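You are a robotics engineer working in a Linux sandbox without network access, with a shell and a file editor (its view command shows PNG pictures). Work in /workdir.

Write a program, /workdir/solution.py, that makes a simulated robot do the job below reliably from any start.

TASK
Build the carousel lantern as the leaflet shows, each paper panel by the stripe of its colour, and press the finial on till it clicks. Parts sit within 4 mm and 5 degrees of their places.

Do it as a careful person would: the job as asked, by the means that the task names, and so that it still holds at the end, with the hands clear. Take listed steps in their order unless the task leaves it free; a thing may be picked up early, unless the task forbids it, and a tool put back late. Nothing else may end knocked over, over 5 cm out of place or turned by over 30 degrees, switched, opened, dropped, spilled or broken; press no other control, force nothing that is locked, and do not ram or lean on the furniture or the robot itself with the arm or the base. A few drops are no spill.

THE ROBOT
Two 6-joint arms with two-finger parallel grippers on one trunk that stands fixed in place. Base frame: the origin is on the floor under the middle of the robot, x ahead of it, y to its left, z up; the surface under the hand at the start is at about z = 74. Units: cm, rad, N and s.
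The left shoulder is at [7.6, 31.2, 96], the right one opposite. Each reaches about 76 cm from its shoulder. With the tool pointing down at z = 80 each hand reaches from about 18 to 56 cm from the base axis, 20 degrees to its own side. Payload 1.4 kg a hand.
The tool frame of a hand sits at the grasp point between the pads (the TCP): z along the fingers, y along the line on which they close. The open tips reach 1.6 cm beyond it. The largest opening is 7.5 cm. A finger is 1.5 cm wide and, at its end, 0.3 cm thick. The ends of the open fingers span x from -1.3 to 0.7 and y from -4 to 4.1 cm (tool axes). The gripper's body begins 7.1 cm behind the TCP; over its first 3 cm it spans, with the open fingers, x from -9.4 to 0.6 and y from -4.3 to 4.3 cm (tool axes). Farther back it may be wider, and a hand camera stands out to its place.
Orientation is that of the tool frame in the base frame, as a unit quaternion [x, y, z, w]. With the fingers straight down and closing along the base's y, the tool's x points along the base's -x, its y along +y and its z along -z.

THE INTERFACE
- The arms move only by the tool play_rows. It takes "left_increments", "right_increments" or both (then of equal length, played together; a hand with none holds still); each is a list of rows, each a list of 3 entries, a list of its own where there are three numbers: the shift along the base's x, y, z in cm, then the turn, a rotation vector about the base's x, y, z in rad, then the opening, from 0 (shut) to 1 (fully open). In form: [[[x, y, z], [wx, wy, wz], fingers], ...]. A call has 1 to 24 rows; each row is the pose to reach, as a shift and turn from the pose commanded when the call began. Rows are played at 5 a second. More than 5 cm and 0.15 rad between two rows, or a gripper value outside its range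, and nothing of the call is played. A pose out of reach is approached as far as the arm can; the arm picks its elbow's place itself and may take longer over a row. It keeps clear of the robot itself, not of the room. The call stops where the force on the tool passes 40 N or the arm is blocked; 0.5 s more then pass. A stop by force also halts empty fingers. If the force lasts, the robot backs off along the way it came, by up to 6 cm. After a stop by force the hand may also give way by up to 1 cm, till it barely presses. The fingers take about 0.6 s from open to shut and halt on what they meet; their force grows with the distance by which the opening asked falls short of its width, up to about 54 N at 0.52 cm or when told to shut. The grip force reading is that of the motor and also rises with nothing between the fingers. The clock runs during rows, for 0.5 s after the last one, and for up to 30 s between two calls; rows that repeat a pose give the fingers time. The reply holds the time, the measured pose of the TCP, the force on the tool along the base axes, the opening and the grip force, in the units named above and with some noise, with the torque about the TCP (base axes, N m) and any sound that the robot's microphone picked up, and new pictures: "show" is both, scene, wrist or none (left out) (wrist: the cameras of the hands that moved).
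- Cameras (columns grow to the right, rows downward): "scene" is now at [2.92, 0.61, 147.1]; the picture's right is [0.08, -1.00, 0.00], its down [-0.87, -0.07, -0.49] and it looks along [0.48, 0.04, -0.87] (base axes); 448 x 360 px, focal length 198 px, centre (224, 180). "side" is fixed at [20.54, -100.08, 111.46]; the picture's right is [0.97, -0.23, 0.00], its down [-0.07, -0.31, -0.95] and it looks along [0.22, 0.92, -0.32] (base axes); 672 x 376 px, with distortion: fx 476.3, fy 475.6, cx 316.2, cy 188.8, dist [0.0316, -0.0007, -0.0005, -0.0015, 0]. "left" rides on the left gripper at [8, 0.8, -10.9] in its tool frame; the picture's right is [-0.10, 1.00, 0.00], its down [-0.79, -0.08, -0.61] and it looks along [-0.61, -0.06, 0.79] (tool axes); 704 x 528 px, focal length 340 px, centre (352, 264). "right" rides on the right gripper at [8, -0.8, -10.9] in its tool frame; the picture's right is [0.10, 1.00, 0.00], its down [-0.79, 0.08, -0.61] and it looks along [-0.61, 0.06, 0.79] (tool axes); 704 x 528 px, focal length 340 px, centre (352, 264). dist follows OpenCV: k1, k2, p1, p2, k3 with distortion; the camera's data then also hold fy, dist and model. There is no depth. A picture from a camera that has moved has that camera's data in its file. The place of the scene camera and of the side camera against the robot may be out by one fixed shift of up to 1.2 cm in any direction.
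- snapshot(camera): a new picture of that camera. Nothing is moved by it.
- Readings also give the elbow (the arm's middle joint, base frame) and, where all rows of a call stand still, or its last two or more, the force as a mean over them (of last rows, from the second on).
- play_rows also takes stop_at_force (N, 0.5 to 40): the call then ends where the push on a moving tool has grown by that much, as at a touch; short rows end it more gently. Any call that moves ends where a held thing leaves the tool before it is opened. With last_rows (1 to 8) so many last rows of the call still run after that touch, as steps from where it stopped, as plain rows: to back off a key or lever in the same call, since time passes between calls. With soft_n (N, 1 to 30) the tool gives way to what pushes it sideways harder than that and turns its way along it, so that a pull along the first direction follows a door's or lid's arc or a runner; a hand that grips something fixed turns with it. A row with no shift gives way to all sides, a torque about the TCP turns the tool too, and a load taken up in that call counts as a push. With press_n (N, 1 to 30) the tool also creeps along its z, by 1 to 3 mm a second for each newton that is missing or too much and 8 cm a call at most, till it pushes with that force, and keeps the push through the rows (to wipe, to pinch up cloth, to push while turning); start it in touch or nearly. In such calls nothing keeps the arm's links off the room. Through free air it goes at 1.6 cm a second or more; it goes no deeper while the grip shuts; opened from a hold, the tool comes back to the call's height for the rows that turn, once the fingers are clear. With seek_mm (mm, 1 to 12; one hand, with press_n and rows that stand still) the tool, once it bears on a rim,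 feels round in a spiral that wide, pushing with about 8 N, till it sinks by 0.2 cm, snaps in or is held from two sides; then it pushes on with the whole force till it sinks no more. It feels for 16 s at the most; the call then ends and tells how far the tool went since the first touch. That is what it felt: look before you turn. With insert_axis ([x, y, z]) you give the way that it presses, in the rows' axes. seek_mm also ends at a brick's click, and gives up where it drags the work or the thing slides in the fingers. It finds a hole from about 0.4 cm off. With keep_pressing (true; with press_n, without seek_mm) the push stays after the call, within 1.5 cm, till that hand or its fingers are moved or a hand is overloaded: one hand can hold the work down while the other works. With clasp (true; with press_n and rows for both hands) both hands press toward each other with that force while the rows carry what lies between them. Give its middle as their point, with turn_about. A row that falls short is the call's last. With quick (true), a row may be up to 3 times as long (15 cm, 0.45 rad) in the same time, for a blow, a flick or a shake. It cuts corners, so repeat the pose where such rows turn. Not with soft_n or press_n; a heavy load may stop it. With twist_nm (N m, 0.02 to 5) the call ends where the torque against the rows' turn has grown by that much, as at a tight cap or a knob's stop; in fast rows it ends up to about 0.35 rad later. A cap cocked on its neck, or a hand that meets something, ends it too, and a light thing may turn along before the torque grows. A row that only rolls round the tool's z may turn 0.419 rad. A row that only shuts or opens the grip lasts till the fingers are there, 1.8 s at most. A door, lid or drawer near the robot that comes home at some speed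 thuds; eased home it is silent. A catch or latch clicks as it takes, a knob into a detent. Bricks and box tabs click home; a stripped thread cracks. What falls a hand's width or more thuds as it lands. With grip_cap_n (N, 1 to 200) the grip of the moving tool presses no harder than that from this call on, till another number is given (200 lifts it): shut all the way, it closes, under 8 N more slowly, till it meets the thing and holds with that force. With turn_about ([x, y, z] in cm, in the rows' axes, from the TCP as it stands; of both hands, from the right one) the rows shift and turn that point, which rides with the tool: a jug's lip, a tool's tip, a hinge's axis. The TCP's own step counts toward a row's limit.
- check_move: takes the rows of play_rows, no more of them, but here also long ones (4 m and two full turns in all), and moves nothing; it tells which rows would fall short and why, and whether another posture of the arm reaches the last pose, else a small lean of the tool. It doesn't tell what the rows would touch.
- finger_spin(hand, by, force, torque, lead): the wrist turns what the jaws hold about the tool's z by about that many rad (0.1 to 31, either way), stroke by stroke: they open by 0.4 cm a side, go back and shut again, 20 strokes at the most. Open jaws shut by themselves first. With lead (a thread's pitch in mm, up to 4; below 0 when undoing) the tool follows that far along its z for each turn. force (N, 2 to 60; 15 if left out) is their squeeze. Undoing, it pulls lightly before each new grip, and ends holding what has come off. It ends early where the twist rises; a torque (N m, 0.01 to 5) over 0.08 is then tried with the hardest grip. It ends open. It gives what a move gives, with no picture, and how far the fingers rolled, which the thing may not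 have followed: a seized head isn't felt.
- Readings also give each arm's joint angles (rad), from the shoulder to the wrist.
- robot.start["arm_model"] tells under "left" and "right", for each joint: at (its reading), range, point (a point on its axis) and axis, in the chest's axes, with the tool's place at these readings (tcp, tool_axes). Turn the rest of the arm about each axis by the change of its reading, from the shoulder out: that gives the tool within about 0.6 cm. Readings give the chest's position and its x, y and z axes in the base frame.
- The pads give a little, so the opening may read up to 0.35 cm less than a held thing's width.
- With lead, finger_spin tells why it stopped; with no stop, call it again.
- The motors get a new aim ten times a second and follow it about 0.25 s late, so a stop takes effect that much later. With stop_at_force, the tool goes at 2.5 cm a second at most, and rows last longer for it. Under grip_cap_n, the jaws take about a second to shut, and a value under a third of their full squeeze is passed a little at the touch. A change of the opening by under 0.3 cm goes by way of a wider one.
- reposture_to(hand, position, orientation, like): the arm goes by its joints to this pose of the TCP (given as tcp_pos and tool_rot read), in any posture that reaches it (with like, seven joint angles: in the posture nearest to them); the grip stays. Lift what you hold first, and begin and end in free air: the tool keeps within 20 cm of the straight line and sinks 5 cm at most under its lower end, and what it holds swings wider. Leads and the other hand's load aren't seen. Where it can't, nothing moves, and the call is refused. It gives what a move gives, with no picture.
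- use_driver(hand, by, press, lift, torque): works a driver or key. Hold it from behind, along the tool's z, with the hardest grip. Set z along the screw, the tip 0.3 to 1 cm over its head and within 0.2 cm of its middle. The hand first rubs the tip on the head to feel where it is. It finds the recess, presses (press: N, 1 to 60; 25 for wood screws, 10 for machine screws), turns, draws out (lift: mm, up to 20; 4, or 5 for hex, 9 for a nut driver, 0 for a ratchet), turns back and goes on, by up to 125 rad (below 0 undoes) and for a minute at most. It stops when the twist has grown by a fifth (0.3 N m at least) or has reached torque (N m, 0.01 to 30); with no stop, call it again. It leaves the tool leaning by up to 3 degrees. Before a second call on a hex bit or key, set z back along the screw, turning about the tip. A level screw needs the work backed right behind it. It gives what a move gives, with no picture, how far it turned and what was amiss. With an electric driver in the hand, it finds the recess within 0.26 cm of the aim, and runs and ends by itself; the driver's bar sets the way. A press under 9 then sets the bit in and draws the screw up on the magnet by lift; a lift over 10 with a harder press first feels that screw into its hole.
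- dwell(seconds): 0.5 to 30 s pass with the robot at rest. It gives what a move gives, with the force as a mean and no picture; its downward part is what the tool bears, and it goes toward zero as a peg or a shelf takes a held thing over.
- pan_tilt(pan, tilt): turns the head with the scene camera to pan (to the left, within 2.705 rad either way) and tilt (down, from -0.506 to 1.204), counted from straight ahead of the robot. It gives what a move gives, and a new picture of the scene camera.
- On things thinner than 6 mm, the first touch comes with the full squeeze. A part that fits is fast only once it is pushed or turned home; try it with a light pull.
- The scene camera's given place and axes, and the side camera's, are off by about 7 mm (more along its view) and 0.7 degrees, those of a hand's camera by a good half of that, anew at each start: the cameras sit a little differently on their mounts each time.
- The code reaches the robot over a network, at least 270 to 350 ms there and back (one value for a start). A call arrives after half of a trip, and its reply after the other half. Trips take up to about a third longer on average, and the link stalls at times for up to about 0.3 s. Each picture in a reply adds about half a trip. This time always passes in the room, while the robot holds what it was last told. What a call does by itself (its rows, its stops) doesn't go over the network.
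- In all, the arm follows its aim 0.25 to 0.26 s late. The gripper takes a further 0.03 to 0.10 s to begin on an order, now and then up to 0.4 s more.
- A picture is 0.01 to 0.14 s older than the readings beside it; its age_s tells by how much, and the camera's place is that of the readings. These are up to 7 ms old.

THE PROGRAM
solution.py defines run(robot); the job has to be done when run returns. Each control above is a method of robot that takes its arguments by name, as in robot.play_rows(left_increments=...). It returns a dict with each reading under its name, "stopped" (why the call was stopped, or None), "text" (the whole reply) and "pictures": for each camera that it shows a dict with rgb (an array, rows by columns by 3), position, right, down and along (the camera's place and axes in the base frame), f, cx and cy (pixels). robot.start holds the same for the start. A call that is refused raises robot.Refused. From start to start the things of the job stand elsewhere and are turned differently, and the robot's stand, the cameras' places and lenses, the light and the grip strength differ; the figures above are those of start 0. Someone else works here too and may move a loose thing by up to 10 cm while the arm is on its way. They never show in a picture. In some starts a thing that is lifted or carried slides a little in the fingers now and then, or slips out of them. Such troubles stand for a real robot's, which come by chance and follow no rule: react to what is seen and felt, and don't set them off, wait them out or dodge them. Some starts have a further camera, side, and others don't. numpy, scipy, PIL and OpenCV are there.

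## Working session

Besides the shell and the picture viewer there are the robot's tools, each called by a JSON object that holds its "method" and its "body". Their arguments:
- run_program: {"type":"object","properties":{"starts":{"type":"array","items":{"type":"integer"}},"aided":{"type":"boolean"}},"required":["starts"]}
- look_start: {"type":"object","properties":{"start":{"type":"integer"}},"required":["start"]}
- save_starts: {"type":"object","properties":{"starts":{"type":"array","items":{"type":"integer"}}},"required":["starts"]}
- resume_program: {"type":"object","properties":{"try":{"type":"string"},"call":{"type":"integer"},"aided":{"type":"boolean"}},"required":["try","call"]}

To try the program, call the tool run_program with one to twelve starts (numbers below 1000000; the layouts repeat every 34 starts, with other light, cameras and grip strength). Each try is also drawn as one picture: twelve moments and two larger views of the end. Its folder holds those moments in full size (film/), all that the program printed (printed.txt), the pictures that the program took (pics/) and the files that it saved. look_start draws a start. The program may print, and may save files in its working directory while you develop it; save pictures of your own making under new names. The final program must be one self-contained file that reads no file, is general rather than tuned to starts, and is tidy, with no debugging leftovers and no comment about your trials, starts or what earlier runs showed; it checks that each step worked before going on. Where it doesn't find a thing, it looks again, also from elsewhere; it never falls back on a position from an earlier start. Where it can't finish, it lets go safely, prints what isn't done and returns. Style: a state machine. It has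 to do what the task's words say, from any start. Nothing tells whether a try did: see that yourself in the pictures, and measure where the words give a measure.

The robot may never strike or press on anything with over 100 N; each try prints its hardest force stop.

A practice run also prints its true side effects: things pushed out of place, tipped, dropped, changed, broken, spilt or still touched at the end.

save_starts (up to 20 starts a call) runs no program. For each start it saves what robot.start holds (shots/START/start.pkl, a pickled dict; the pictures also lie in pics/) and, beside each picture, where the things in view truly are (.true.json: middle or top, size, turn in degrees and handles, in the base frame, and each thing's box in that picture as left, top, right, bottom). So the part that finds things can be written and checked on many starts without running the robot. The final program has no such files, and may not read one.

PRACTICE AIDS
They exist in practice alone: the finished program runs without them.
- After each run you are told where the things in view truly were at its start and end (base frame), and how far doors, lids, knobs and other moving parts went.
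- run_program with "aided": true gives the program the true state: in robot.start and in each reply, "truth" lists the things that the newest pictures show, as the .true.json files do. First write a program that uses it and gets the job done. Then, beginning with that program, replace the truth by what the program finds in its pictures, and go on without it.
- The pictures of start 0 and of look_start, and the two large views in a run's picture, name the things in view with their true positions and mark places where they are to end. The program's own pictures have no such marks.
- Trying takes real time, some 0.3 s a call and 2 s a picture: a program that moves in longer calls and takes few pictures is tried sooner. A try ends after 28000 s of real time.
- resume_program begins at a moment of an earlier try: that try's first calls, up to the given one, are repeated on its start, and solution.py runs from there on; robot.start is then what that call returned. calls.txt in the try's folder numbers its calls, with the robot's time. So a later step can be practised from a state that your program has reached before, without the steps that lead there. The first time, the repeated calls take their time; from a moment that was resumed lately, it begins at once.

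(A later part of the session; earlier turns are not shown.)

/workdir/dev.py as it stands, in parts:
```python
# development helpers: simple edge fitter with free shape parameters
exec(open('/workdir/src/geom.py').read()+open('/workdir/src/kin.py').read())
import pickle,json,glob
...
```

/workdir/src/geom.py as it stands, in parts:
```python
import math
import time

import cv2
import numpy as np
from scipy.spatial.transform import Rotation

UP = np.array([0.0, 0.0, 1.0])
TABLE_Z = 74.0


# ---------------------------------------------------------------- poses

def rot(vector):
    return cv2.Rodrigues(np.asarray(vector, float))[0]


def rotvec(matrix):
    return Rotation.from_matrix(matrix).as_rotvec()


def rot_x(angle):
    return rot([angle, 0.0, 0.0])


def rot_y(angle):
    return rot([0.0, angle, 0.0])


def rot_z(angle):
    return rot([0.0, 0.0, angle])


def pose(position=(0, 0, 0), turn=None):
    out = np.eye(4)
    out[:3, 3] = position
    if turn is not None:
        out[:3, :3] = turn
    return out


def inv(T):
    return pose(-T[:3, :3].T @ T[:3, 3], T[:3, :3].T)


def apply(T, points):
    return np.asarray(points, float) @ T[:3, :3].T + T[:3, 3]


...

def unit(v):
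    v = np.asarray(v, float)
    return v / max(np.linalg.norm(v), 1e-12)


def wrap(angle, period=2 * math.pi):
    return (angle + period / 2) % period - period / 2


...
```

View /workdir/v/a.png

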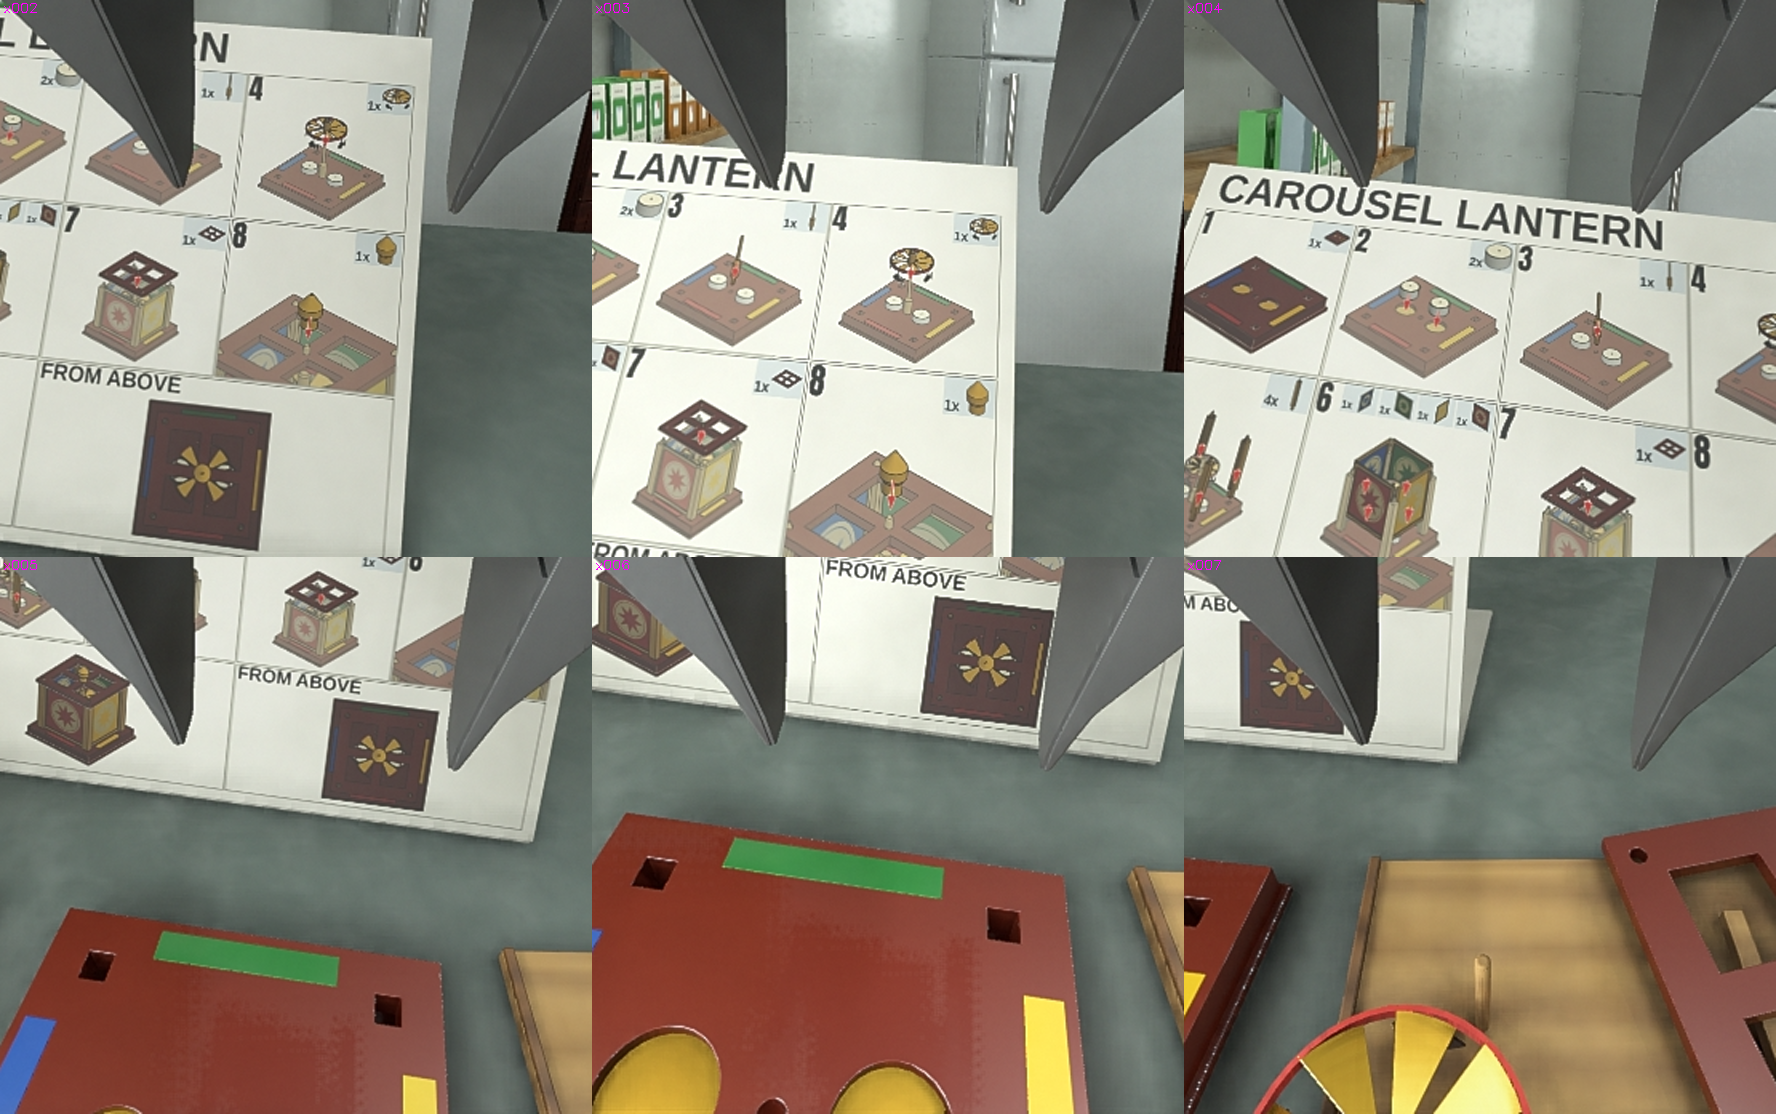

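```bash
cd /workdir && python - <<'EOF'
s=open('src/geom.py').read()
s=s.replace("import math\nimport time\n","import itertools\nimport math\n").replace("from scipy.spatial.transform import Rotation\n","from scipy.spatial import cKDTree\nfrom scipy.spatial.transform import Rotation\n")
s=s.replace("TABLE_Z = 74.0\n","TABLE_Z = 74.0\nQUARTER = math.pi / 2\nDEGREE = math.pi / 180\nRANDOM = np.random.default_rng(1)\n")
s=s.replace('''def rotvec(matrix):
    return Rotation.from_matrix(matrix).as_rotvec()
''','''def rotvec(R):
    axis = 0.5 * np.array([R[2, 1] - R[1, 2], R[0, 2] - R[2, 0], R[1, 0] - R[0, 1]])
    sine, cosine = math.sqrt(axis @ axis), 0.5 * (R[0, 0] + R[1, 1] + R[2, 2] - 1.0)
    if cosine < -0.9:
        return Rotation.from_matrix(R).as_rotvec()
    return axis * (math.atan2(sine, cosine) / sine if sine > 1e-9 else 1.0)
''')
s=s.replace('''def unit(v):''','''def hat(v):
    return np.array([[0.0, -v[2], v[1]], [v[2], 0.0, -v[0]], [-v[1], v[0], 0.0]])


def sweep(turn):
    W = hat(turn)
    return np.eye(3) + W / 2 + W @ W / 6


def screw(twist):
    """The pose that a small twist (shift, turn) leads to."""
    return pose(sweep(twist[3:]) @ twist[:3], rot(twist[3:]))


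def unscrew(T):
    turn = rotvec(T[:3, :3])
    return np.concatenate([np.linalg.solve(sweep(turn), T[:3, 3]), turn])


def adjoint(T):
    out = np.zeros((6, 6))
    out[:3, :3] = out[3:, 3:] = T[:3, :3]
    out[:3, 3:] = hat(T[:3, 3]) @ T[:3, :3]
    return out


def between(A, B, share):
    """The pose so far along the straight way from A to B."""
    return pose(A[:3, 3] + share * (B[:3, 3] - A[:3, 3]),
                rot(share * rotvec(B[:3, :3] @ A[:3, :3].T)) @ A[:3, :3])


def distance(A, B):
    return float(np.linalg.norm(A[:3, 3] - B[:3, 3]))


def angle(A, B):
    return float(np.linalg.norm(rotvec(B[:3, :3] @ A[:3, :3].T)))


def unit(v):''')
s=s.replace("def rot_x(angle):\n    return rot([angle,","def rot_x(turn):\n    return rot([turn,").replace("def rot_y(angle):\n    return rot([0.0, angle,","def rot_y(turn):\n    return rot([0.0, turn,").replace("def rot_z(angle):\n    return rot([0.0, 0.0, angle]","def rot_z(turn):\n    return rot([0.0, 0.0, turn]")
s=s.replace("def wrap(angle, period=2 * math.pi):\n    return (angle + period / 2)","def wrap(turn, period=2 * math.pi):\n    return (turn + period / 2)")
open('src/geom.py','w').write(s)
EOF
cat > src/shapes.py <<'EOF'


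# ---------------------------------------------------------------- what the things look like

# Hue and its half width (degrees), then the ranges of saturation and of brightness.
TONES = {
    "any": (0, 360, 0.0, 1.0, 0.0, 1.0),
    "lacquer": (3, 16, 0.33, 1.0, 0.10, 0.70),
    "red": (358, 13, 0.45, 1.0, 0.52, 1.0),
    "green": (132, 28, 0.33, 1.0, 0.20, 1.0),
    "blue": (222, 18, 0.42, 1.0, 0.25, 1.0),
    "yellow": (49, 9, 0.58, 1.0, 0.55, 1.0),
    "gold": (45, 11, 0.62, 1.0, 0.18, 1.0),
    "bamboo": (41, 14, 0.16, 0.72, 0.25, 1.0),
    "white": (0, 360, 0.0, 0.14, 0.88, 1.0),
    "paper": (0, 360, 0.0, 0.16, 0.58, 1.0),
}
TONE_NAMES = list(TONES)
TONE_TABLE = np.array(list(TONES.values()), np.float32)
EDGE_STEP = 0.22


class Shape:
    """Solids that block and hide, edges to measure, and coloured spots to search by."""

    def __init__(self):
        self.turn = np.eye(3)
        self.solids, self.lines, self.flanks, self.spots = [], [], [], []

    def quarters(self):
        """What is added in the loop over this is repeated on all four sides."""
        for k in range(4):
            self.turn = rot_z(k * QUARTER).round()
            yield k
        self.turn = np.eye(3)

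    def box(self, low, high, is_round=False):
        low, high = np.array(low, float), np.array(high, float)
        self.solids.append([*self.turn @ (low + high) / 2, *abs(self.turn @ (high - low)) / 2, is_round])

    def drum(self, radius, bottom, top, at=(0, 0)):
        self.box((at[0] - radius, at[1] - radius, bottom), (at[0] + radius, at[1] + radius, top), True)

    def edge(self, points, tangents, inward, tone):
        columns = [np.broadcast_to(v, points.shape) @ self.turn.T for v in (points, tangents, inward)]
        marks = np.tile([TONE_NAMES.index(tone), len(self.lines)], (len(points), 1))
        self.lines.append(np.hstack(columns + [marks]))

    def line(self, a, b, inward, tone):
        a, b = np.array(a, float), np.array(b, float)
        count = max(1, min(40, int((np.linalg.norm(b - a) - 0.2) / EDGE_STEP)))
        shares = (np.arange(count)[:, None] + 1.0) / (count + 1.0)
        self.edge(a + shares * (b - a), (b - a) / (count + 1.0), np.array(inward, float), tone)

    def ring(self, radius, z, tone, at=(0, 0), inward=1.0, rise=0.0):
        count = max(10, min(72, int(2 * math.pi * radius / EDGE_STEP)))
        turns = np.arange(count) * 2 * math.pi / count
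        out = np.stack([np.cos(turns), np.sin(turns), 0 * turns], 1)
        self.edge(radius * out + [*at, z], np.cross(UP, out) * 2 * math.pi * radius / count,
                  rise * UP - inward * out, tone)

    def outline(self, corners, tone, inward=1.0):
        corners = np.array(corners, float)
        for a, b in zip(corners, np.roll(corners, -1, 0)):
            self.line(a, b, inward * unit(corners.mean(0) - (a + b) / 2), tone)

    def square(self, x0, x1, y0, y1, z, tone, inward=1.0):
        self.outline([(x0, y0, z), (x1, y0, z), (x1, y1, z), (x0, y1, z)], tone, inward)

    def block(self, low, high, tone):
        self.box(low, high)
        ends = np.array([low, high], float)
        for axis in range(3):
            for i, j in itertools.product((0, 1), repeat=2):
                a = ends[np.roll([0, i, j], axis), [0, 1, 2]]
                b = ends[np.roll([1, i, j], axis), [0, 1, 2]]
                self.line(a, b, np.sign(ends.mean(0) - (a + b) / 2), tone)

    def turned(self, profile, tone, at=(0, 0)):
        """A round piece, by the (radius, z) corners of its profile from below."""
        for (r0, z0), (r1, z1) in zip(profile, profile[1:]):
            if z1 > z0:
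                self.flanks.append((r0, z0, r1, z1, TONE_NAMES.index(tone), at))
                self.drum(min(r0, r1), z0, z1, at)

    def patch(self, xs, ys, zs, tone, weight=1.0):
        points = np.array(list(itertools.product(xs, ys, zs)), float) @ self.turn.T
        self.spots += [[*p, TONE_NAMES.index(tone), weight] for p in points]

    def halo(self, radius, z, tone, weight=1.0, count=10):
        for turn in np.arange(count) * 2 * math.pi / count:
            self.patch([radius * math.cos(turn)], [radius * math.sin(turn)], [z], tone, weight)

    def done(self):
        self.solids = np.array(self.solids, float)
        self.spots = np.array(self.spots, float).reshape(-1, 5)
        self.lines = np.vstack(self.lines) if self.lines else np.zeros((0, 11))
        return self

    def edges(self, eye):
        """Rows of point, tangent, inward, tone and edge number, with the round pieces' outlines."""
        rows = [self.lines]
        number = self.lines[-1, 10] if len(self.lines) else 0
        for r0, z0, r1, z1, tone, at in self.flanks:
            to_eye = eye - [*at, z0]
            cosine = (r0 + (r1 - r0) / (z1 - z0) * to_eye[2]) / max(math.hypot(*to_eye[:2]), 1e-6)
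            count = max(1, int(math.hypot(z1 - z0, r1 - r0) / EDGE_STEP))
            for side in (-1, 1):
                number += 1
                if abs(cosine) < 0.95:
                    turn = math.atan2(to_eye[1], to_eye[0]) + side * math.acos(cosine)
                    out = np.array([math.cos(turn), math.sin(turn), 0.0])
                    step = ((r1 - r0) * out + (z1 - z0) * UP) / count
                    points = r0 * out + [*at, z0] + (np.arange(count)[:, None] + 0.5) * step
                    rows.append(np.hstack([points, np.tile([*step, *-out, tone, number], (count, 1))]))
        return np.vstack(rows)


STRIPES = ("green", "blue", "red", "yellow")      # round the base, from its +x side to the left
RACK_ORDER = ("green", "red", "blue", "yellow")
BASE_TOP = 76.8
BOARD_TOP = 74.8
SOCKET = 7.0
WELL = 3.6
WELL_DEPTH = 0.5
POST_HEIGHT = 13.0
TENON = 2.0
PANEL_HALF, PANEL_HEIGHT = 6.55, 12.8
BAR_Y, BAR_TOP = -4.0, 2.1


def base_shape():
    s = Shape()
    s.box((-9.6, -9.6, -2.8), (9.6, 9.6, 0))
    s.box((-10, -10, -2.8), (10, 10, -2.3))
    for k in s.quarters():
        s.line((9.59, -9.59, 0), (9.59, 9.59, 0), (-1, 0, 0), "lacquer")
        s.square(SOCKET - 0.63, SOCKET + 0.63, SOCKET - 0.63, SOCKET + 0.63, 0, "lacquer", -1)
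        s.square(7.7, 9.1, -4.5, 4.5, 0.05, STRIPES[k])
        s.patch([8.4], np.linspace(-3.9, 3.9, 7), [0], STRIPES[k], 1.5)
        s.patch([8.6], [-8.6, -6, 6], [0], "lacquer", 0.7)
        s.patch([6.3], [-4, 0, 4], [0], "lacquer", 0.7)
        s.patch([11.3], [-8, -4, 0, 4, 8], [-2.8], "lacquer", -0.5)
    for y in (-WELL, WELL):
        s.ring(1.9, 0, "lacquer", (0, y), -1)
    s.ring(0.43, 0, "lacquer", (0, 0), -1)
    return s.done()


def rack_shape():
    s = Shape()
    s.box((-12.5, -16.5, -0.8), (12.5, 16.5, 0))
    s.square(-12.5, 12.5, -16.5, 16.5, 0, "bamboo")
    s.block((-10.7, BAR_Y - 2, 0), (10.7, BAR_Y + 2, BAR_TOP), "bamboo")
    s.block((7.6, -12.6, 0), (9.8, -10.4, 2.0), "bamboo")
    s.patch(np.linspace(-11, 11, 6), [-15, -11, -8], [0], "bamboo", 0.5)
    s.patch([-11.5], [-3, 2, 7, 12, 15], [0], "bamboo", 0.5)
    s.patch([-14], np.linspace(-15, 15, 7), [-0.8], "bamboo", -0.5)
    s.patch(np.linspace(-11, 11, 6), [-18], [-0.8], "bamboo", -0.5)
    for k, colour in enumerate(RACK_ORDER):
        x = -8.7 + 5.8 * k
        s.box((x - 0.8, 3, 0), (x + 0.8, 14, 2.5))
        s.patch([x], [3.4, 4.6, 12.4, 13.6], [10.2, 11.5], colour)
        s.patch([x], [BAR_Y], [7, 10, 13, 15], "bamboo", 0.5)
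    return s.done()


def post_shape():
    """Grooved on its +x and -y faces; the origin is on the shoulder above the tenon."""
    s = Shape()
    s.block((-0.9, -0.9, 0), (0.9, 0.9, POST_HEIGHT), "bamboo")
    for side in (-1, 1):
        s.line((0.9, 0.26 * side, 0), (0.9, 0.26 * side, POST_HEIGHT), (0, side, 0), "bamboo")
        s.line((0.26 * side, -0.9, 0), (0.26 * side, -0.9, POST_HEIGHT), (side, 0, 0), "bamboo")
    s.block((-0.6, -0.6, -TENON), (0.6, 0.6, 0), "bamboo")
    s.turned([(0.33, POST_HEIGHT), (0.33, POST_HEIGHT + 0.7), (0.12, POST_HEIGHT + 1.3)], "bamboo")
    s.patch([0], [0], np.linspace(1, 12, 8), "bamboo")
    return s.done()


def panel_shape(colour):
    """It faces along x; the origin is in the middle of its lower edge."""
    s = Shape()
    s.block((-0.2, -PANEL_HALF, 0), (0.2, PANEL_HALF, PANEL_HEIGHT), "bamboo")
    for x in (-0.2, 0.2):
        s.outline([(x, -5.85, 0.7), (x, 5.85, 0.7), (x, 5.85, 12.1), (x, -5.85, 12.1)], colour)
    s.patch([0], [-5.1, -3.9, 3.9, 5.1], [1.4, 2.6, 10.2, 11.4], colour)
    return s.done()


def spindle_shape():
    s = Shape()
    s.turned([(0.4, -1.9), (0.4, 0), (0.8, 0), (0.8, 2.8), (0.33, 3.2), (0.33, 9.0)], "bamboo")
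    s.patch([0], [0], np.linspace(0.5, 8.5, 8), "bamboo")
    return s.done()


def light_shape():
    s = Shape()
    s.turned([(1.8, 0), (1.8, 1.6)], "any")
    s.ring(1.8, 1.6, "white")
    s.halo(0.5, 1.6, "white", count=4)
    s.halo(1.2, 1.6, "white", count=8)
    s.halo(3.2, 1.0, "white", -1.0, 12)
    return s.done()


def carousel_shape():
    """The origin is in the middle of the ring's upper rim."""
    s = Shape()
    s.drum(4.6, -0.5, -0.1)
    s.ring(4.7, 0, "red", rise=-1.0)
    s.turned([(0.6, 0), (0.6, 1.8)], "bamboo")
    s.halo(4.6, -0.1, "red", 1.0, 16)
    s.halo(3.0, -0.2, "gold", 0.7, 16)
    s.halo(6.2, -0.2, "red", -0.4, 12)
    return s.done()


def frame_shape():
    """The origin is in the middle of its underside."""
    s = Shape()
    for _ in s.quarters():
        s.box((5.6, -8.4, 0), (8.4, 8.4, 0.8))
        s.box((0, -1.2, 0), (5.6, 1.2, 0.8))
        s.line((8.4, -8.4, 0.8), (8.4, 8.4, 0.8), (-1, 0, 0), "lacquer")
        s.line((8.4, -8.4, 0), (8.4, 8.4, 0), (-1, 0, 1), "lacquer")
        s.square(1.2, 5.6, 1.2, 5.6, 0.8, "lacquer", -1)
        s.ring(0.42, 0.8, "lacquer", (SOCKET, SOCKET), -1)
        s.patch([7.3], [-7.8, -5, -2.5, 0, 2.5, 5], [0.8], "lacquer")
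        s.patch([2.2, 4.2], [0], [0.8], "lacquer")
        s.patch([2.6, 4.2], [2.6, 4.2], [0.8], "lacquer", -0.7)
        s.patch([10], [-7, -2.5, 2.5, 7], [0.4], "lacquer", -0.7)
    s.turned([(0.35, 0.8), (0.35, 1.6)], "bamboo")
    return s.done()


def finial_shape():
    s = Shape()
    s.turned([(0.9, 0), (0.9, 1.2), (1.4, 1.9), (1.35, 2.5), (0.1, 4.0)], "gold")
    s.halo(0.7, 2.2, "gold", count=6)
    s.patch([0], [0], [0.6, 1.4, 3.2], "gold")
    s.halo(3.0, 1.6, "gold", -0.7, 12)
    return s.done()


def blocks_shape(*blocks):
    s = Shape()
    for low, high in blocks:
        s.box(low, high)
    return s.done()
EOF
cat > src/world.py <<'EOF'


# ---------------------------------------------------------------- the estimate of where everything is

STATE_SIZE = 200


class Body:
    """A thing with an uncertain pose, which rides with its parent."""

    def __init__(self, world, name, shape=None):
        self.name, self.shape = name, shape
        self.parent, self.local = None, None
        self.slots = world.reserve(self, 6)

    def pose(self):
        return self.local if self.parent is None else self.parent.pose() @ self.local

    def jacobian(self):
        J = np.zeros((6, STATE_SIZE)) if self.parent is None else self.parent.jacobian()
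        J[:, self.slots] += adjoint(self.pose())
        return J

    def correct(self, step):
        if self.local is not None:
            self.local = self.local @ screw(step[self.slots])

    def rides_on(self, node):
        return self is node or self.parent is node or (isinstance(self.parent, Body) and self.parent.rides_on(node))


class World:
    """One Kalman filter over the errors of both arms, their cameras and all things."""

    def __init__(self):
        self.covariance = np.zeros((STATE_SIZE, STATE_SIZE))
        self.nodes, self.arms, self.used = [], [], 0

    def reserve(self, node, size):
        self.nodes.append(node)
        self.used += size
        return slice(self.used - size, self.used)

    def things(self):
        return [n for n in self.nodes if isinstance(n, Body) and n.shape is not None and n.local is not None]

    def forget(self, slots):
        self.covariance[slots, :] = 0.0
        self.covariance[:, slots] = 0.0

    def put(self, body, local, sigma, parent=None, about=None):
        body.parent, body.local = parent, local
        self.forget(body.slots)
        self.loosen(body, sigma, about)

    def loosen(self, body, sigma, about=None):
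        """Adds doubt about a pose: shifts and turns along the axes of `about`, or the body's own."""
        A = np.eye(6) if about is None else adjoint(inv(body.pose()) @ about)
        self.covariance[body.slots, body.slots] += (A * np.square(sigma)) @ A.T

    def attach(self, body, parent):
        """From now on the body rides with this parent; where it is stays as known."""
        F = np.eye(STATE_SIZE)
        F[body.slots] = self.sensitivity(parent, body)
        body.local = body.pose() if parent is None else inv(parent.pose()) @ body.pose()
        body.parent = parent
        self.covariance = F @ self.covariance @ F.T

    @staticmethod
    def sensitivity(seen_from, body):
        J = body.jacobian() if seen_from is None else body.jacobian() - seen_from.jacobian()
        return adjoint(inv(body.pose())) @ J

    def doubt(self, seen_from, body):
        """The covariance of a body's pose against another node, in the body's axes."""
        H = self.sensitivity(seen_from, body)
        return H @ self.covariance @ H.T + np.diag([1e-6] * 3 + [1e-9] * 3)

    def measure(self, seen_from, body, seen, information, pull):
        """Takes in that the body was seen near the pose `seen`, with this information about it."""
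        total = np.zeros(STATE_SIZE)
        for _ in range(3):
            H = self.sensitivity(seen_from, body)
            here = body.pose() if seen_from is None else inv(seen_from.pose()) @ body.pose()
            PH = self.covariance @ H.T
            gain = PH @ np.linalg.inv(np.eye(6) + information @ H @ PH)
            step = gain @ (pull + information @ (unscrew(inv(here) @ seen) + H @ total)) - total
            for node in self.nodes:
                node.correct(step)
            total += step
        self.covariance -= gain @ information @ PH.T
        self.covariance = (self.covariance + self.covariance.T) / 2


class Solids:
    """The boxes and drums of some bodies, ready for tests of distance and of sight."""

    def __init__(self, placed):
        rows = [np.zeros((0, 16))]
        for shape, T in placed:
            back = inv(T)
            turn = np.tile(back[:3, :3].ravel(), (len(shape.solids), 1))
            rows.append(np.hstack([turn, back[:3, 3] - shape.solids[:, :3], shape.solids[:, 3:]]))
        rows = np.vstack(rows)
        self.turn, self.offset = rows[:, :9].reshape(-1, 3, 3), rows[:, 9:12, None]
        self.half, self.is_round = rows[:, 12:15, None], rows[:, 15] > 0

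    def gap(self, balls):
        """The least room between these solids and some balls (x, y, z, radius)."""
        if len(self.half) == 0 or len(balls) == 0:
            return 99.0
        p = np.abs(self.turn @ balls[:, :3].T + self.offset)
        p[self.is_round, 0] = np.hypot(p[self.is_round, 0], p[self.is_round, 1])
        p[self.is_round, 1] = 0.0
        p -= self.half
        outside = np.sqrt(np.square(np.maximum(p, 0.0)).sum(1))
        return float((outside + np.minimum(p.max(1), 0.0) - balls[:, 3]).min())

    def hide(self, points, eye, grow):
        p = self.turn @ points.T + self.offset
        d = self.turn @ (eye - points).T + 1e-9
        half = np.maximum(self.half + grow, 1e-3)
        near, far = (-half * np.sign(d) - p) / d, (half * np.sign(d) - p) / d
        p, d = p[self.is_round, :2], d[self.is_round, :2]
        a, b = (d * d).sum(1), (p * d).sum(1)
        root = b * b - a * ((p * p).sum(1) - half[self.is_round, 0] ** 2)
        root = np.sign(root) * np.sqrt(np.abs(root))
        near[self.is_round, 0], far[self.is_round, 0] = (-b - root) / a, (root - b) / a
        near, far = near.max(1), far.min(1)
        return ((near < far) & (far > 0.0) & (near < 1.0)).any(0)


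def balls_hide(balls, points, eye, grow):
    rays = points - eye
    length = np.linalg.norm(rays, axis=1)
    centres = balls[:, :3] - eye
    along = np.clip(centres @ (rays / length[:, None]).T, 0.0, None)
    reach = np.minimum(along, length)
    apart = np.square(centres).sum(1)[:, None] - 2 * along * reach + reach * reach
    return (apart < np.square(balls[:, 3:] + grow)).any(0)
EOF
cat > src/vision.py <<'EOF'


# ---------------------------------------------------------------- pictures

def tone_match(hsv, tone):
    """How well (0 to 1) colours fit tones, given as rows of TONE_TABLE."""
    off = np.abs((hsv[..., 0] - tone[..., 0] + 180.0) % 360.0 - 180.0)
    fit = np.minimum((tone[..., 1] - off) / 6.0,
                     np.minimum(hsv[..., 1] - tone[..., 2], hsv[..., 2] - tone[..., 4]) / 0.1)
    fit = np.minimum(fit, np.minimum(tone[..., 3] - hsv[..., 1], tone[..., 5] - hsv[..., 2]) / 0.1
                     + 0.0)
    return np.clip(fit + 0.5, 0.0, 1.0)


def open_ended(table):
    table = table.copy()
    table[:, [2, 4]] -= table[:, [2, 4]] <= 0.0
    table[:, [3, 5]] += table[:, [3, 5]] >= 1.0
    return table


TONE_LIMITS = open_ended(TONE_TABLE)


def sample(image, uv, border=0.0):
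    uv = uv.astype(np.float32)
    return cv2.remap(image, uv[..., 0], uv[..., 1], cv2.INTER_LINEAR, borderValue=border)


def camera_pose(data):
    axes = np.array([data["right"], data["down"], data["along"]], float).T
    return pose(data["position"], Rotation.from_matrix(axes).as_matrix())


class Picture:
    """A picture, and the finding and measuring of things in it."""

    def __init__(self, world, camera, data, grey_part):
        self.world, self.camera = world, camera
        self.focal, self.centre = data["f"], np.array([data["cx"] - 0.5, data["cy"] - 0.5])
        rgb = np.asarray(data["rgb"], np.float32) / 255.0
        self.size = np.array(rgb.shape[1::-1])
        grey = self.project(apply(inv(camera.pose()), grey_part))
        cast = np.median(sample(rgb, np.clip(grey, 1, self.size - 2)[None])[0], 0) + 0.02
        burnt = np.clip((rgb.min(2, keepdims=True) - 0.85) / 0.1, 0.0, 1.0)
        self.rgb = rgb * (burnt + (1 - burnt) * np.clip(cast[1] / cast, 0.87, 1.15) ** 0.8).astype(np.float32)
        self.hsv = cv2.cvtColor(self.rgb, cv2.COLOR_RGB2HSV)
        self.maps = {}

    def project(self, points):
        return points[..., :2] / np.maximum(points[..., 2:], 0.5) * self.focal + self.centre

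    def inside(self, uv, border=4):
        return ((uv > border) & (uv < self.size - 1 - border)).all(-1)

    def tone_map(self, tone, blur):
        key = (tone, round(blur, 1))
        if key not in self.maps:
            if (tone, 0) not in self.maps:
                self.maps[tone, 0] = tone_match(self.hsv, TONE_LIMITS[tone])
            self.maps[key] = cv2.GaussianBlur(self.maps[tone, 0], (0, 0), max(blur, 0.3))
        return self.maps[key]

    def hidden(self, points, body):
        """Which of these points of a body the arms or other things hide."""
        eye = self.camera.pose()[:3, 3]
        others = Solids([(b.shape, b.pose()) for b in self.world.things() if b is not body])
        return others.hide(points, eye, 0.04) | self.behind_arms(points)

    def behind_arms(self, points):
        eye = self.camera.pose()[:3, 3]
        balls = np.vstack([arm.balls() for arm in self.world.arms])
        return balls_hide(balls[np.linalg.norm(balls[:, :3] - eye, axis=1) > balls[:, 3] + 2.5], points, eye, 0.15)

    # ---- the search by colour

    def colour_score(self, spots, poses, blur):
        """For many poses of a body in the camera's frame: how well its spots' colours fit (up to 1)."""
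        uv = self.project(spots[:, :3] @ poses[:, :3, :3].transpose(0, 2, 1) + poses[:, None, :3, 3])
        score = np.zeros(len(poses))
        for tone in np.unique(spots[:, 3]).astype(int):
            some = spots[:, 3] == tone
            for k in range(0, len(poses), 30000):
                score[k:k + 30000] += sample(self.tone_map(tone, blur), uv[k:k + 30000, some], 0.1) @ spots[some, 4]
        return score / np.maximum(spots[:, 4], 0.0).sum()

    def colour_fit(self, spots, seen, doubt):
        """The best fit by colour near a pose in the camera's frame, and its score."""
        root = np.linalg.cholesky(doubt)
        g = np.eye(3)[:2] @ seen[:3, :3] * self.focal / max(seen[2, 3], 5.0)
        rows = np.vstack([np.hstack([np.tile(v, (len(spots), 1)), np.cross(spots[:, :3], v)]) for v in g]) @ root
        spread = rows.T @ rows / len(rows)
        width = max(math.sqrt(np.trace(spread)) / 2, 1.0)
        tries = RANDOM.normal(size=(1500, 6)) * 1.3
        while True:
            twists = tries @ root.T
            poses = np.tile(np.eye(4), (len(tries), 1, 1))
            poses[:, :3, :3] = Rotation.from_rotvec(twists[:, 3:]).as_matrix()
            poses[:, :3, 3] = twists[:, :3] + np.cross(twists[:, 3:], twists[:, :3]) / 2
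            poses = seen @ poses
            score = self.colour_score(spots, poses, min(width / 2, 6.0) if width > 1.0 else 0.5)
            order = np.argsort(0.004 * np.square(tries).sum(1) - score)
            if width <= 1.0:
                return poses[order[0]], float(score[order[0]])
            width /= 1.4
            jitter = np.linalg.cholesky(np.linalg.inv(4 * np.eye(6) + 3 * spread / width ** 2))
            tries = np.repeat(tries[order[:25]], 24, 0) + RANDOM.normal(size=(600, 6)) @ jitter.T

    # ---- the measuring by edges

    def outline(self, body, seen):
        """The body's edge points that are in sight when it has this pose in the camera's frame."""
        eye = inv(seen)[:3, 3]
        edges = body.shape.edges(eye)
        points = apply(seen, edges[:, :3])
        edges = edges[self.inside(self.project(points)) & (points[:, 2] > 3.0)]
        edges = edges[~Solids([(body.shape, np.eye(4))]).hide(edges[:, :3], eye, -0.015)]
        return Outline(self, edges[~self.hidden(apply(self.camera.pose() @ seen, edges[:, :3]), body)], seen)

    def locate(self, body, least=0.5, reach=40.0):
        """Measures a body near where it is thought to be and updates the world with it.

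        Gives the share of its outline that was found, or None where too little of it is in sight.
        """
        prior = inv(self.camera.pose()) @ body.pose()
        doubt = self.world.doubt(self.camera, body)
        seen, search = prior, doubt
        outline = self.outline(body, seen)
        if outline.length() < 25.0:
            return None
        if outline.spread(search) > reach / 3 and len(body.shape.spots):
            spots = body.shape.spots[~self.behind_arms(apply(body.pose(), body.shape.spots[:, :3]))]
            if np.maximum(spots[:, 4], 0.0).sum() > 3.0:
                seen = self.colour_fit(spots, seen, doubt)[0]
                search = np.linalg.inv(np.linalg.inv(doubt) + outline.stiffness() / 3.0 ** 2)
                outline = self.outline(body, seen)
        for _ in range(2):
            if outline.length() >= 25.0 and outline.spread(search) > 1.0:
                seen = seen @ screw(outline.best_shift(search, reach))
                search = np.linalg.inv(np.linalg.inv(search) + outline.stiffness() / 1.0 ** 2)
                outline = self.outline(body, seen)
        if outline.length() < 25.0:
            return None
        firmness = np.linalg.inv(doubt)
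        for width in (1.6, 1.2, 0.9, 0.7):
            information, pull, _ = outline.match(width)
            seen = seen @ screw(np.linalg.solve(information + firmness, pull + firmness @ unscrew(inv(seen) @ prior)))
            outline = Outline(self, outline.edges, seen)
        information, pull, found = outline.match(0.7)
        if found >= least:
            self.world.measure(self.camera, body, seen, information, pull)
        return found


class Outline:
    """Edge points as a picture shows them, and how they would move with the body."""

    def __init__(self, picture, edges, seen):
        self.picture, self.edges = picture, edges
        R, points = seen[:3, :3], apply(seen, edges[:, :3])
        self.uv = picture.project(points)
        along = (picture.project(points + 0.01 * edges[:, 3:6] @ R.T) - self.uv) * 100.0
        self.step = np.linalg.norm(along, axis=1) + 1e-9
        self.along = along / self.step[:, None]
        self.normal = self.along[:, ::-1] * [-1.0, 1.0]
        inward = picture.project(points + 0.01 * edges[:, 6:9] @ R.T) - self.uv
        self.normal *= np.where((inward * self.normal).sum(1) < 0.0, -1.0, 1.0)[:, None]
        tilt = -(self.normal * points[:, :2]).sum(1) / points[:, 2]
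        g = np.column_stack([self.normal, tilt]) @ R * (picture.focal / points[:, 2:])
        self.rows = np.hstack([g, np.cross(edges[:, :3], g)])
        self.number = edges[:, 10].astype(int)
        self.weight = np.minimum(self.step, 5.0) / np.maximum(self.crowd(), 1.0) ** 3

    def crowd(self):
        """More than 1 for points that lie too near to another edge to be told from it."""
        crowd = np.ones(len(self.uv))
        if len(self.uv):
            i, j = cKDTree(self.uv).query_pairs(5.0, output_type="ndarray").T
            close = ((self.number[i] != self.number[j]) & (np.abs((self.along[i] * self.along[j]).sum(1)) > 0.9)
                     & (np.abs(((self.uv[i] - self.uv[j]) * self.normal[i]).sum(1)) < 2.2))
            crowd[i[close]] = crowd[j[close]] = 2.0
        return crowd

    def length(self):
        return float(self.weight.sum())

    def stiffness(self):
        return (self.rows.T * self.weight) @ self.rows / self.length()

    def spread(self, doubt):
        return math.sqrt(np.percentile(((self.rows @ doubt) * self.rows).sum(1), 90))

    def profiles(self, reach, step, some=slice(None)):
        """Across each edge point: offsets, the contrast there, and how much it looks like this edge."""
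        pad = int(round(2.0 / step))
        count = int(math.ceil(reach / step))
        offsets = np.arange(-count - pad, count + pad + 1) * step
        uv = self.uv[some, None] + offsets[:, None] * self.normal[some, None]
        colours = sum(sample(self.picture.rgb, uv + shift * self.along[some, None]) for shift in (-1.2, 0, 1.2)) / 3
        rise = colours[:, pad + 1:len(offsets) - pad + 1] - colours[:, pad - 1:-pad - 1]
        contrast = np.linalg.norm(rise, axis=2) / (2 * step) * self.picture.inside(uv[:, pad:-pad], 1)
        tone = tone_match(cv2.cvtColor(colours[:, 2 * pad:], cv2.COLOR_RGB2HSV),
                          TONE_LIMITS[self.edges[some, 9].astype(int), None])
        peak = contrast >= cv2.dilate(contrast, np.ones((1, 3), np.uint8))
        return offsets[pad:-pad], contrast, peak * contrast / (contrast + 0.03) * (0.3 + 0.7 * tone)

    def best_shift(self, doubt, reach):
        """The twist within this doubt that lays the outline best on the picture's edges."""
        some = np.unique(np.searchsorted(np.cumsum(self.weight), (np.arange(220) + 0.5) * self.length() / 220))
        root = np.linalg.cholesky(doubt)
        rows = self.rows[some] @ root
        width = min(self.spread(doubt), reach / 3)
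        offsets, _, likeness = self.profiles(3.5 * width + 2.0, 1.0, some)
        likeness = np.square(likeness).astype(np.float32)
        spread = rows.T @ rows / len(rows)
        tries = np.vstack([np.zeros(6), RANDOM.normal(size=(2500, 6)) * 1.2])
        width = max(width / 2.5, 0.8)
        while True:
            span = int(2 * width) + 1
            padded = np.pad(likeness, ((0, 0), (span, span)))
            table = np.max([padded[:, k:k + len(offsets)] * math.exp(-0.5 * ((k - span) / width) ** 2)
                            for k in range(2 * span + 1)], 0)
            at = np.clip(np.rint(tries @ rows.T - offsets[0]).astype(int), 0, len(offsets) - 1)
            score = table[np.arange(len(rows)), at].mean(1) - 0.004 * np.square(tries).sum(1)
            best = tries[np.argsort(-score)[:30]]
            if width <= 0.6:
                return root @ best[0]
            width /= 1.35
            jitter = np.linalg.cholesky(np.linalg.inv(4 * np.eye(6) + 2 * spread / width ** 2))
            tries = np.vstack([best, np.repeat(best, 25, 0) + RANDOM.normal(size=(750, 6)) @ jitter.T])

    def match(self, width):
        """What the nearest edges in the picture tell of the pose, and the share of points that have one."""
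        offsets, contrast, likeness = self.profiles(2.5 * width + 0.5, 0.5)
        at = (likeness * np.exp(-0.5 * (offsets / (1.5 * width)) ** 2))[:, 1:-1].argmax(1) + 1
        k = np.arange(len(at))
        a, b, c = contrast[k, at - 1], contrast[k, at], contrast[k, at + 1]
        self.miss = offsets[at] + np.clip(0.25 * (a - c) / np.minimum(a - 2 * b + c, -1e-6), -0.3, 0.3)
        self.sure = np.clip((likeness[k, at] - 0.1) / 0.3, 0.0, 1.0)
        weight = self.weight * self.sure / (1 + (self.miss / (0.6 * width)) ** 2) ** 2 / (4.0 * 0.35 ** 2)
        rows = np.column_stack([self.rows, self.miss])
        shared = np.zeros((self.number.max() + 1, 7))
        np.add.at(shared, self.number, rows * weight[:, None])
        total = (rows.T * weight) @ rows - (shared.T / (np.bincount(self.number, weight) + 1 / 0.25 ** 2)) @ shared
        found = float(self.weight @ (self.sure * (np.abs(self.miss) < 0.9))) / self.length()
        return total[:6, :6], total[:6, 6], found
EOF
```

```text
(no output)
```

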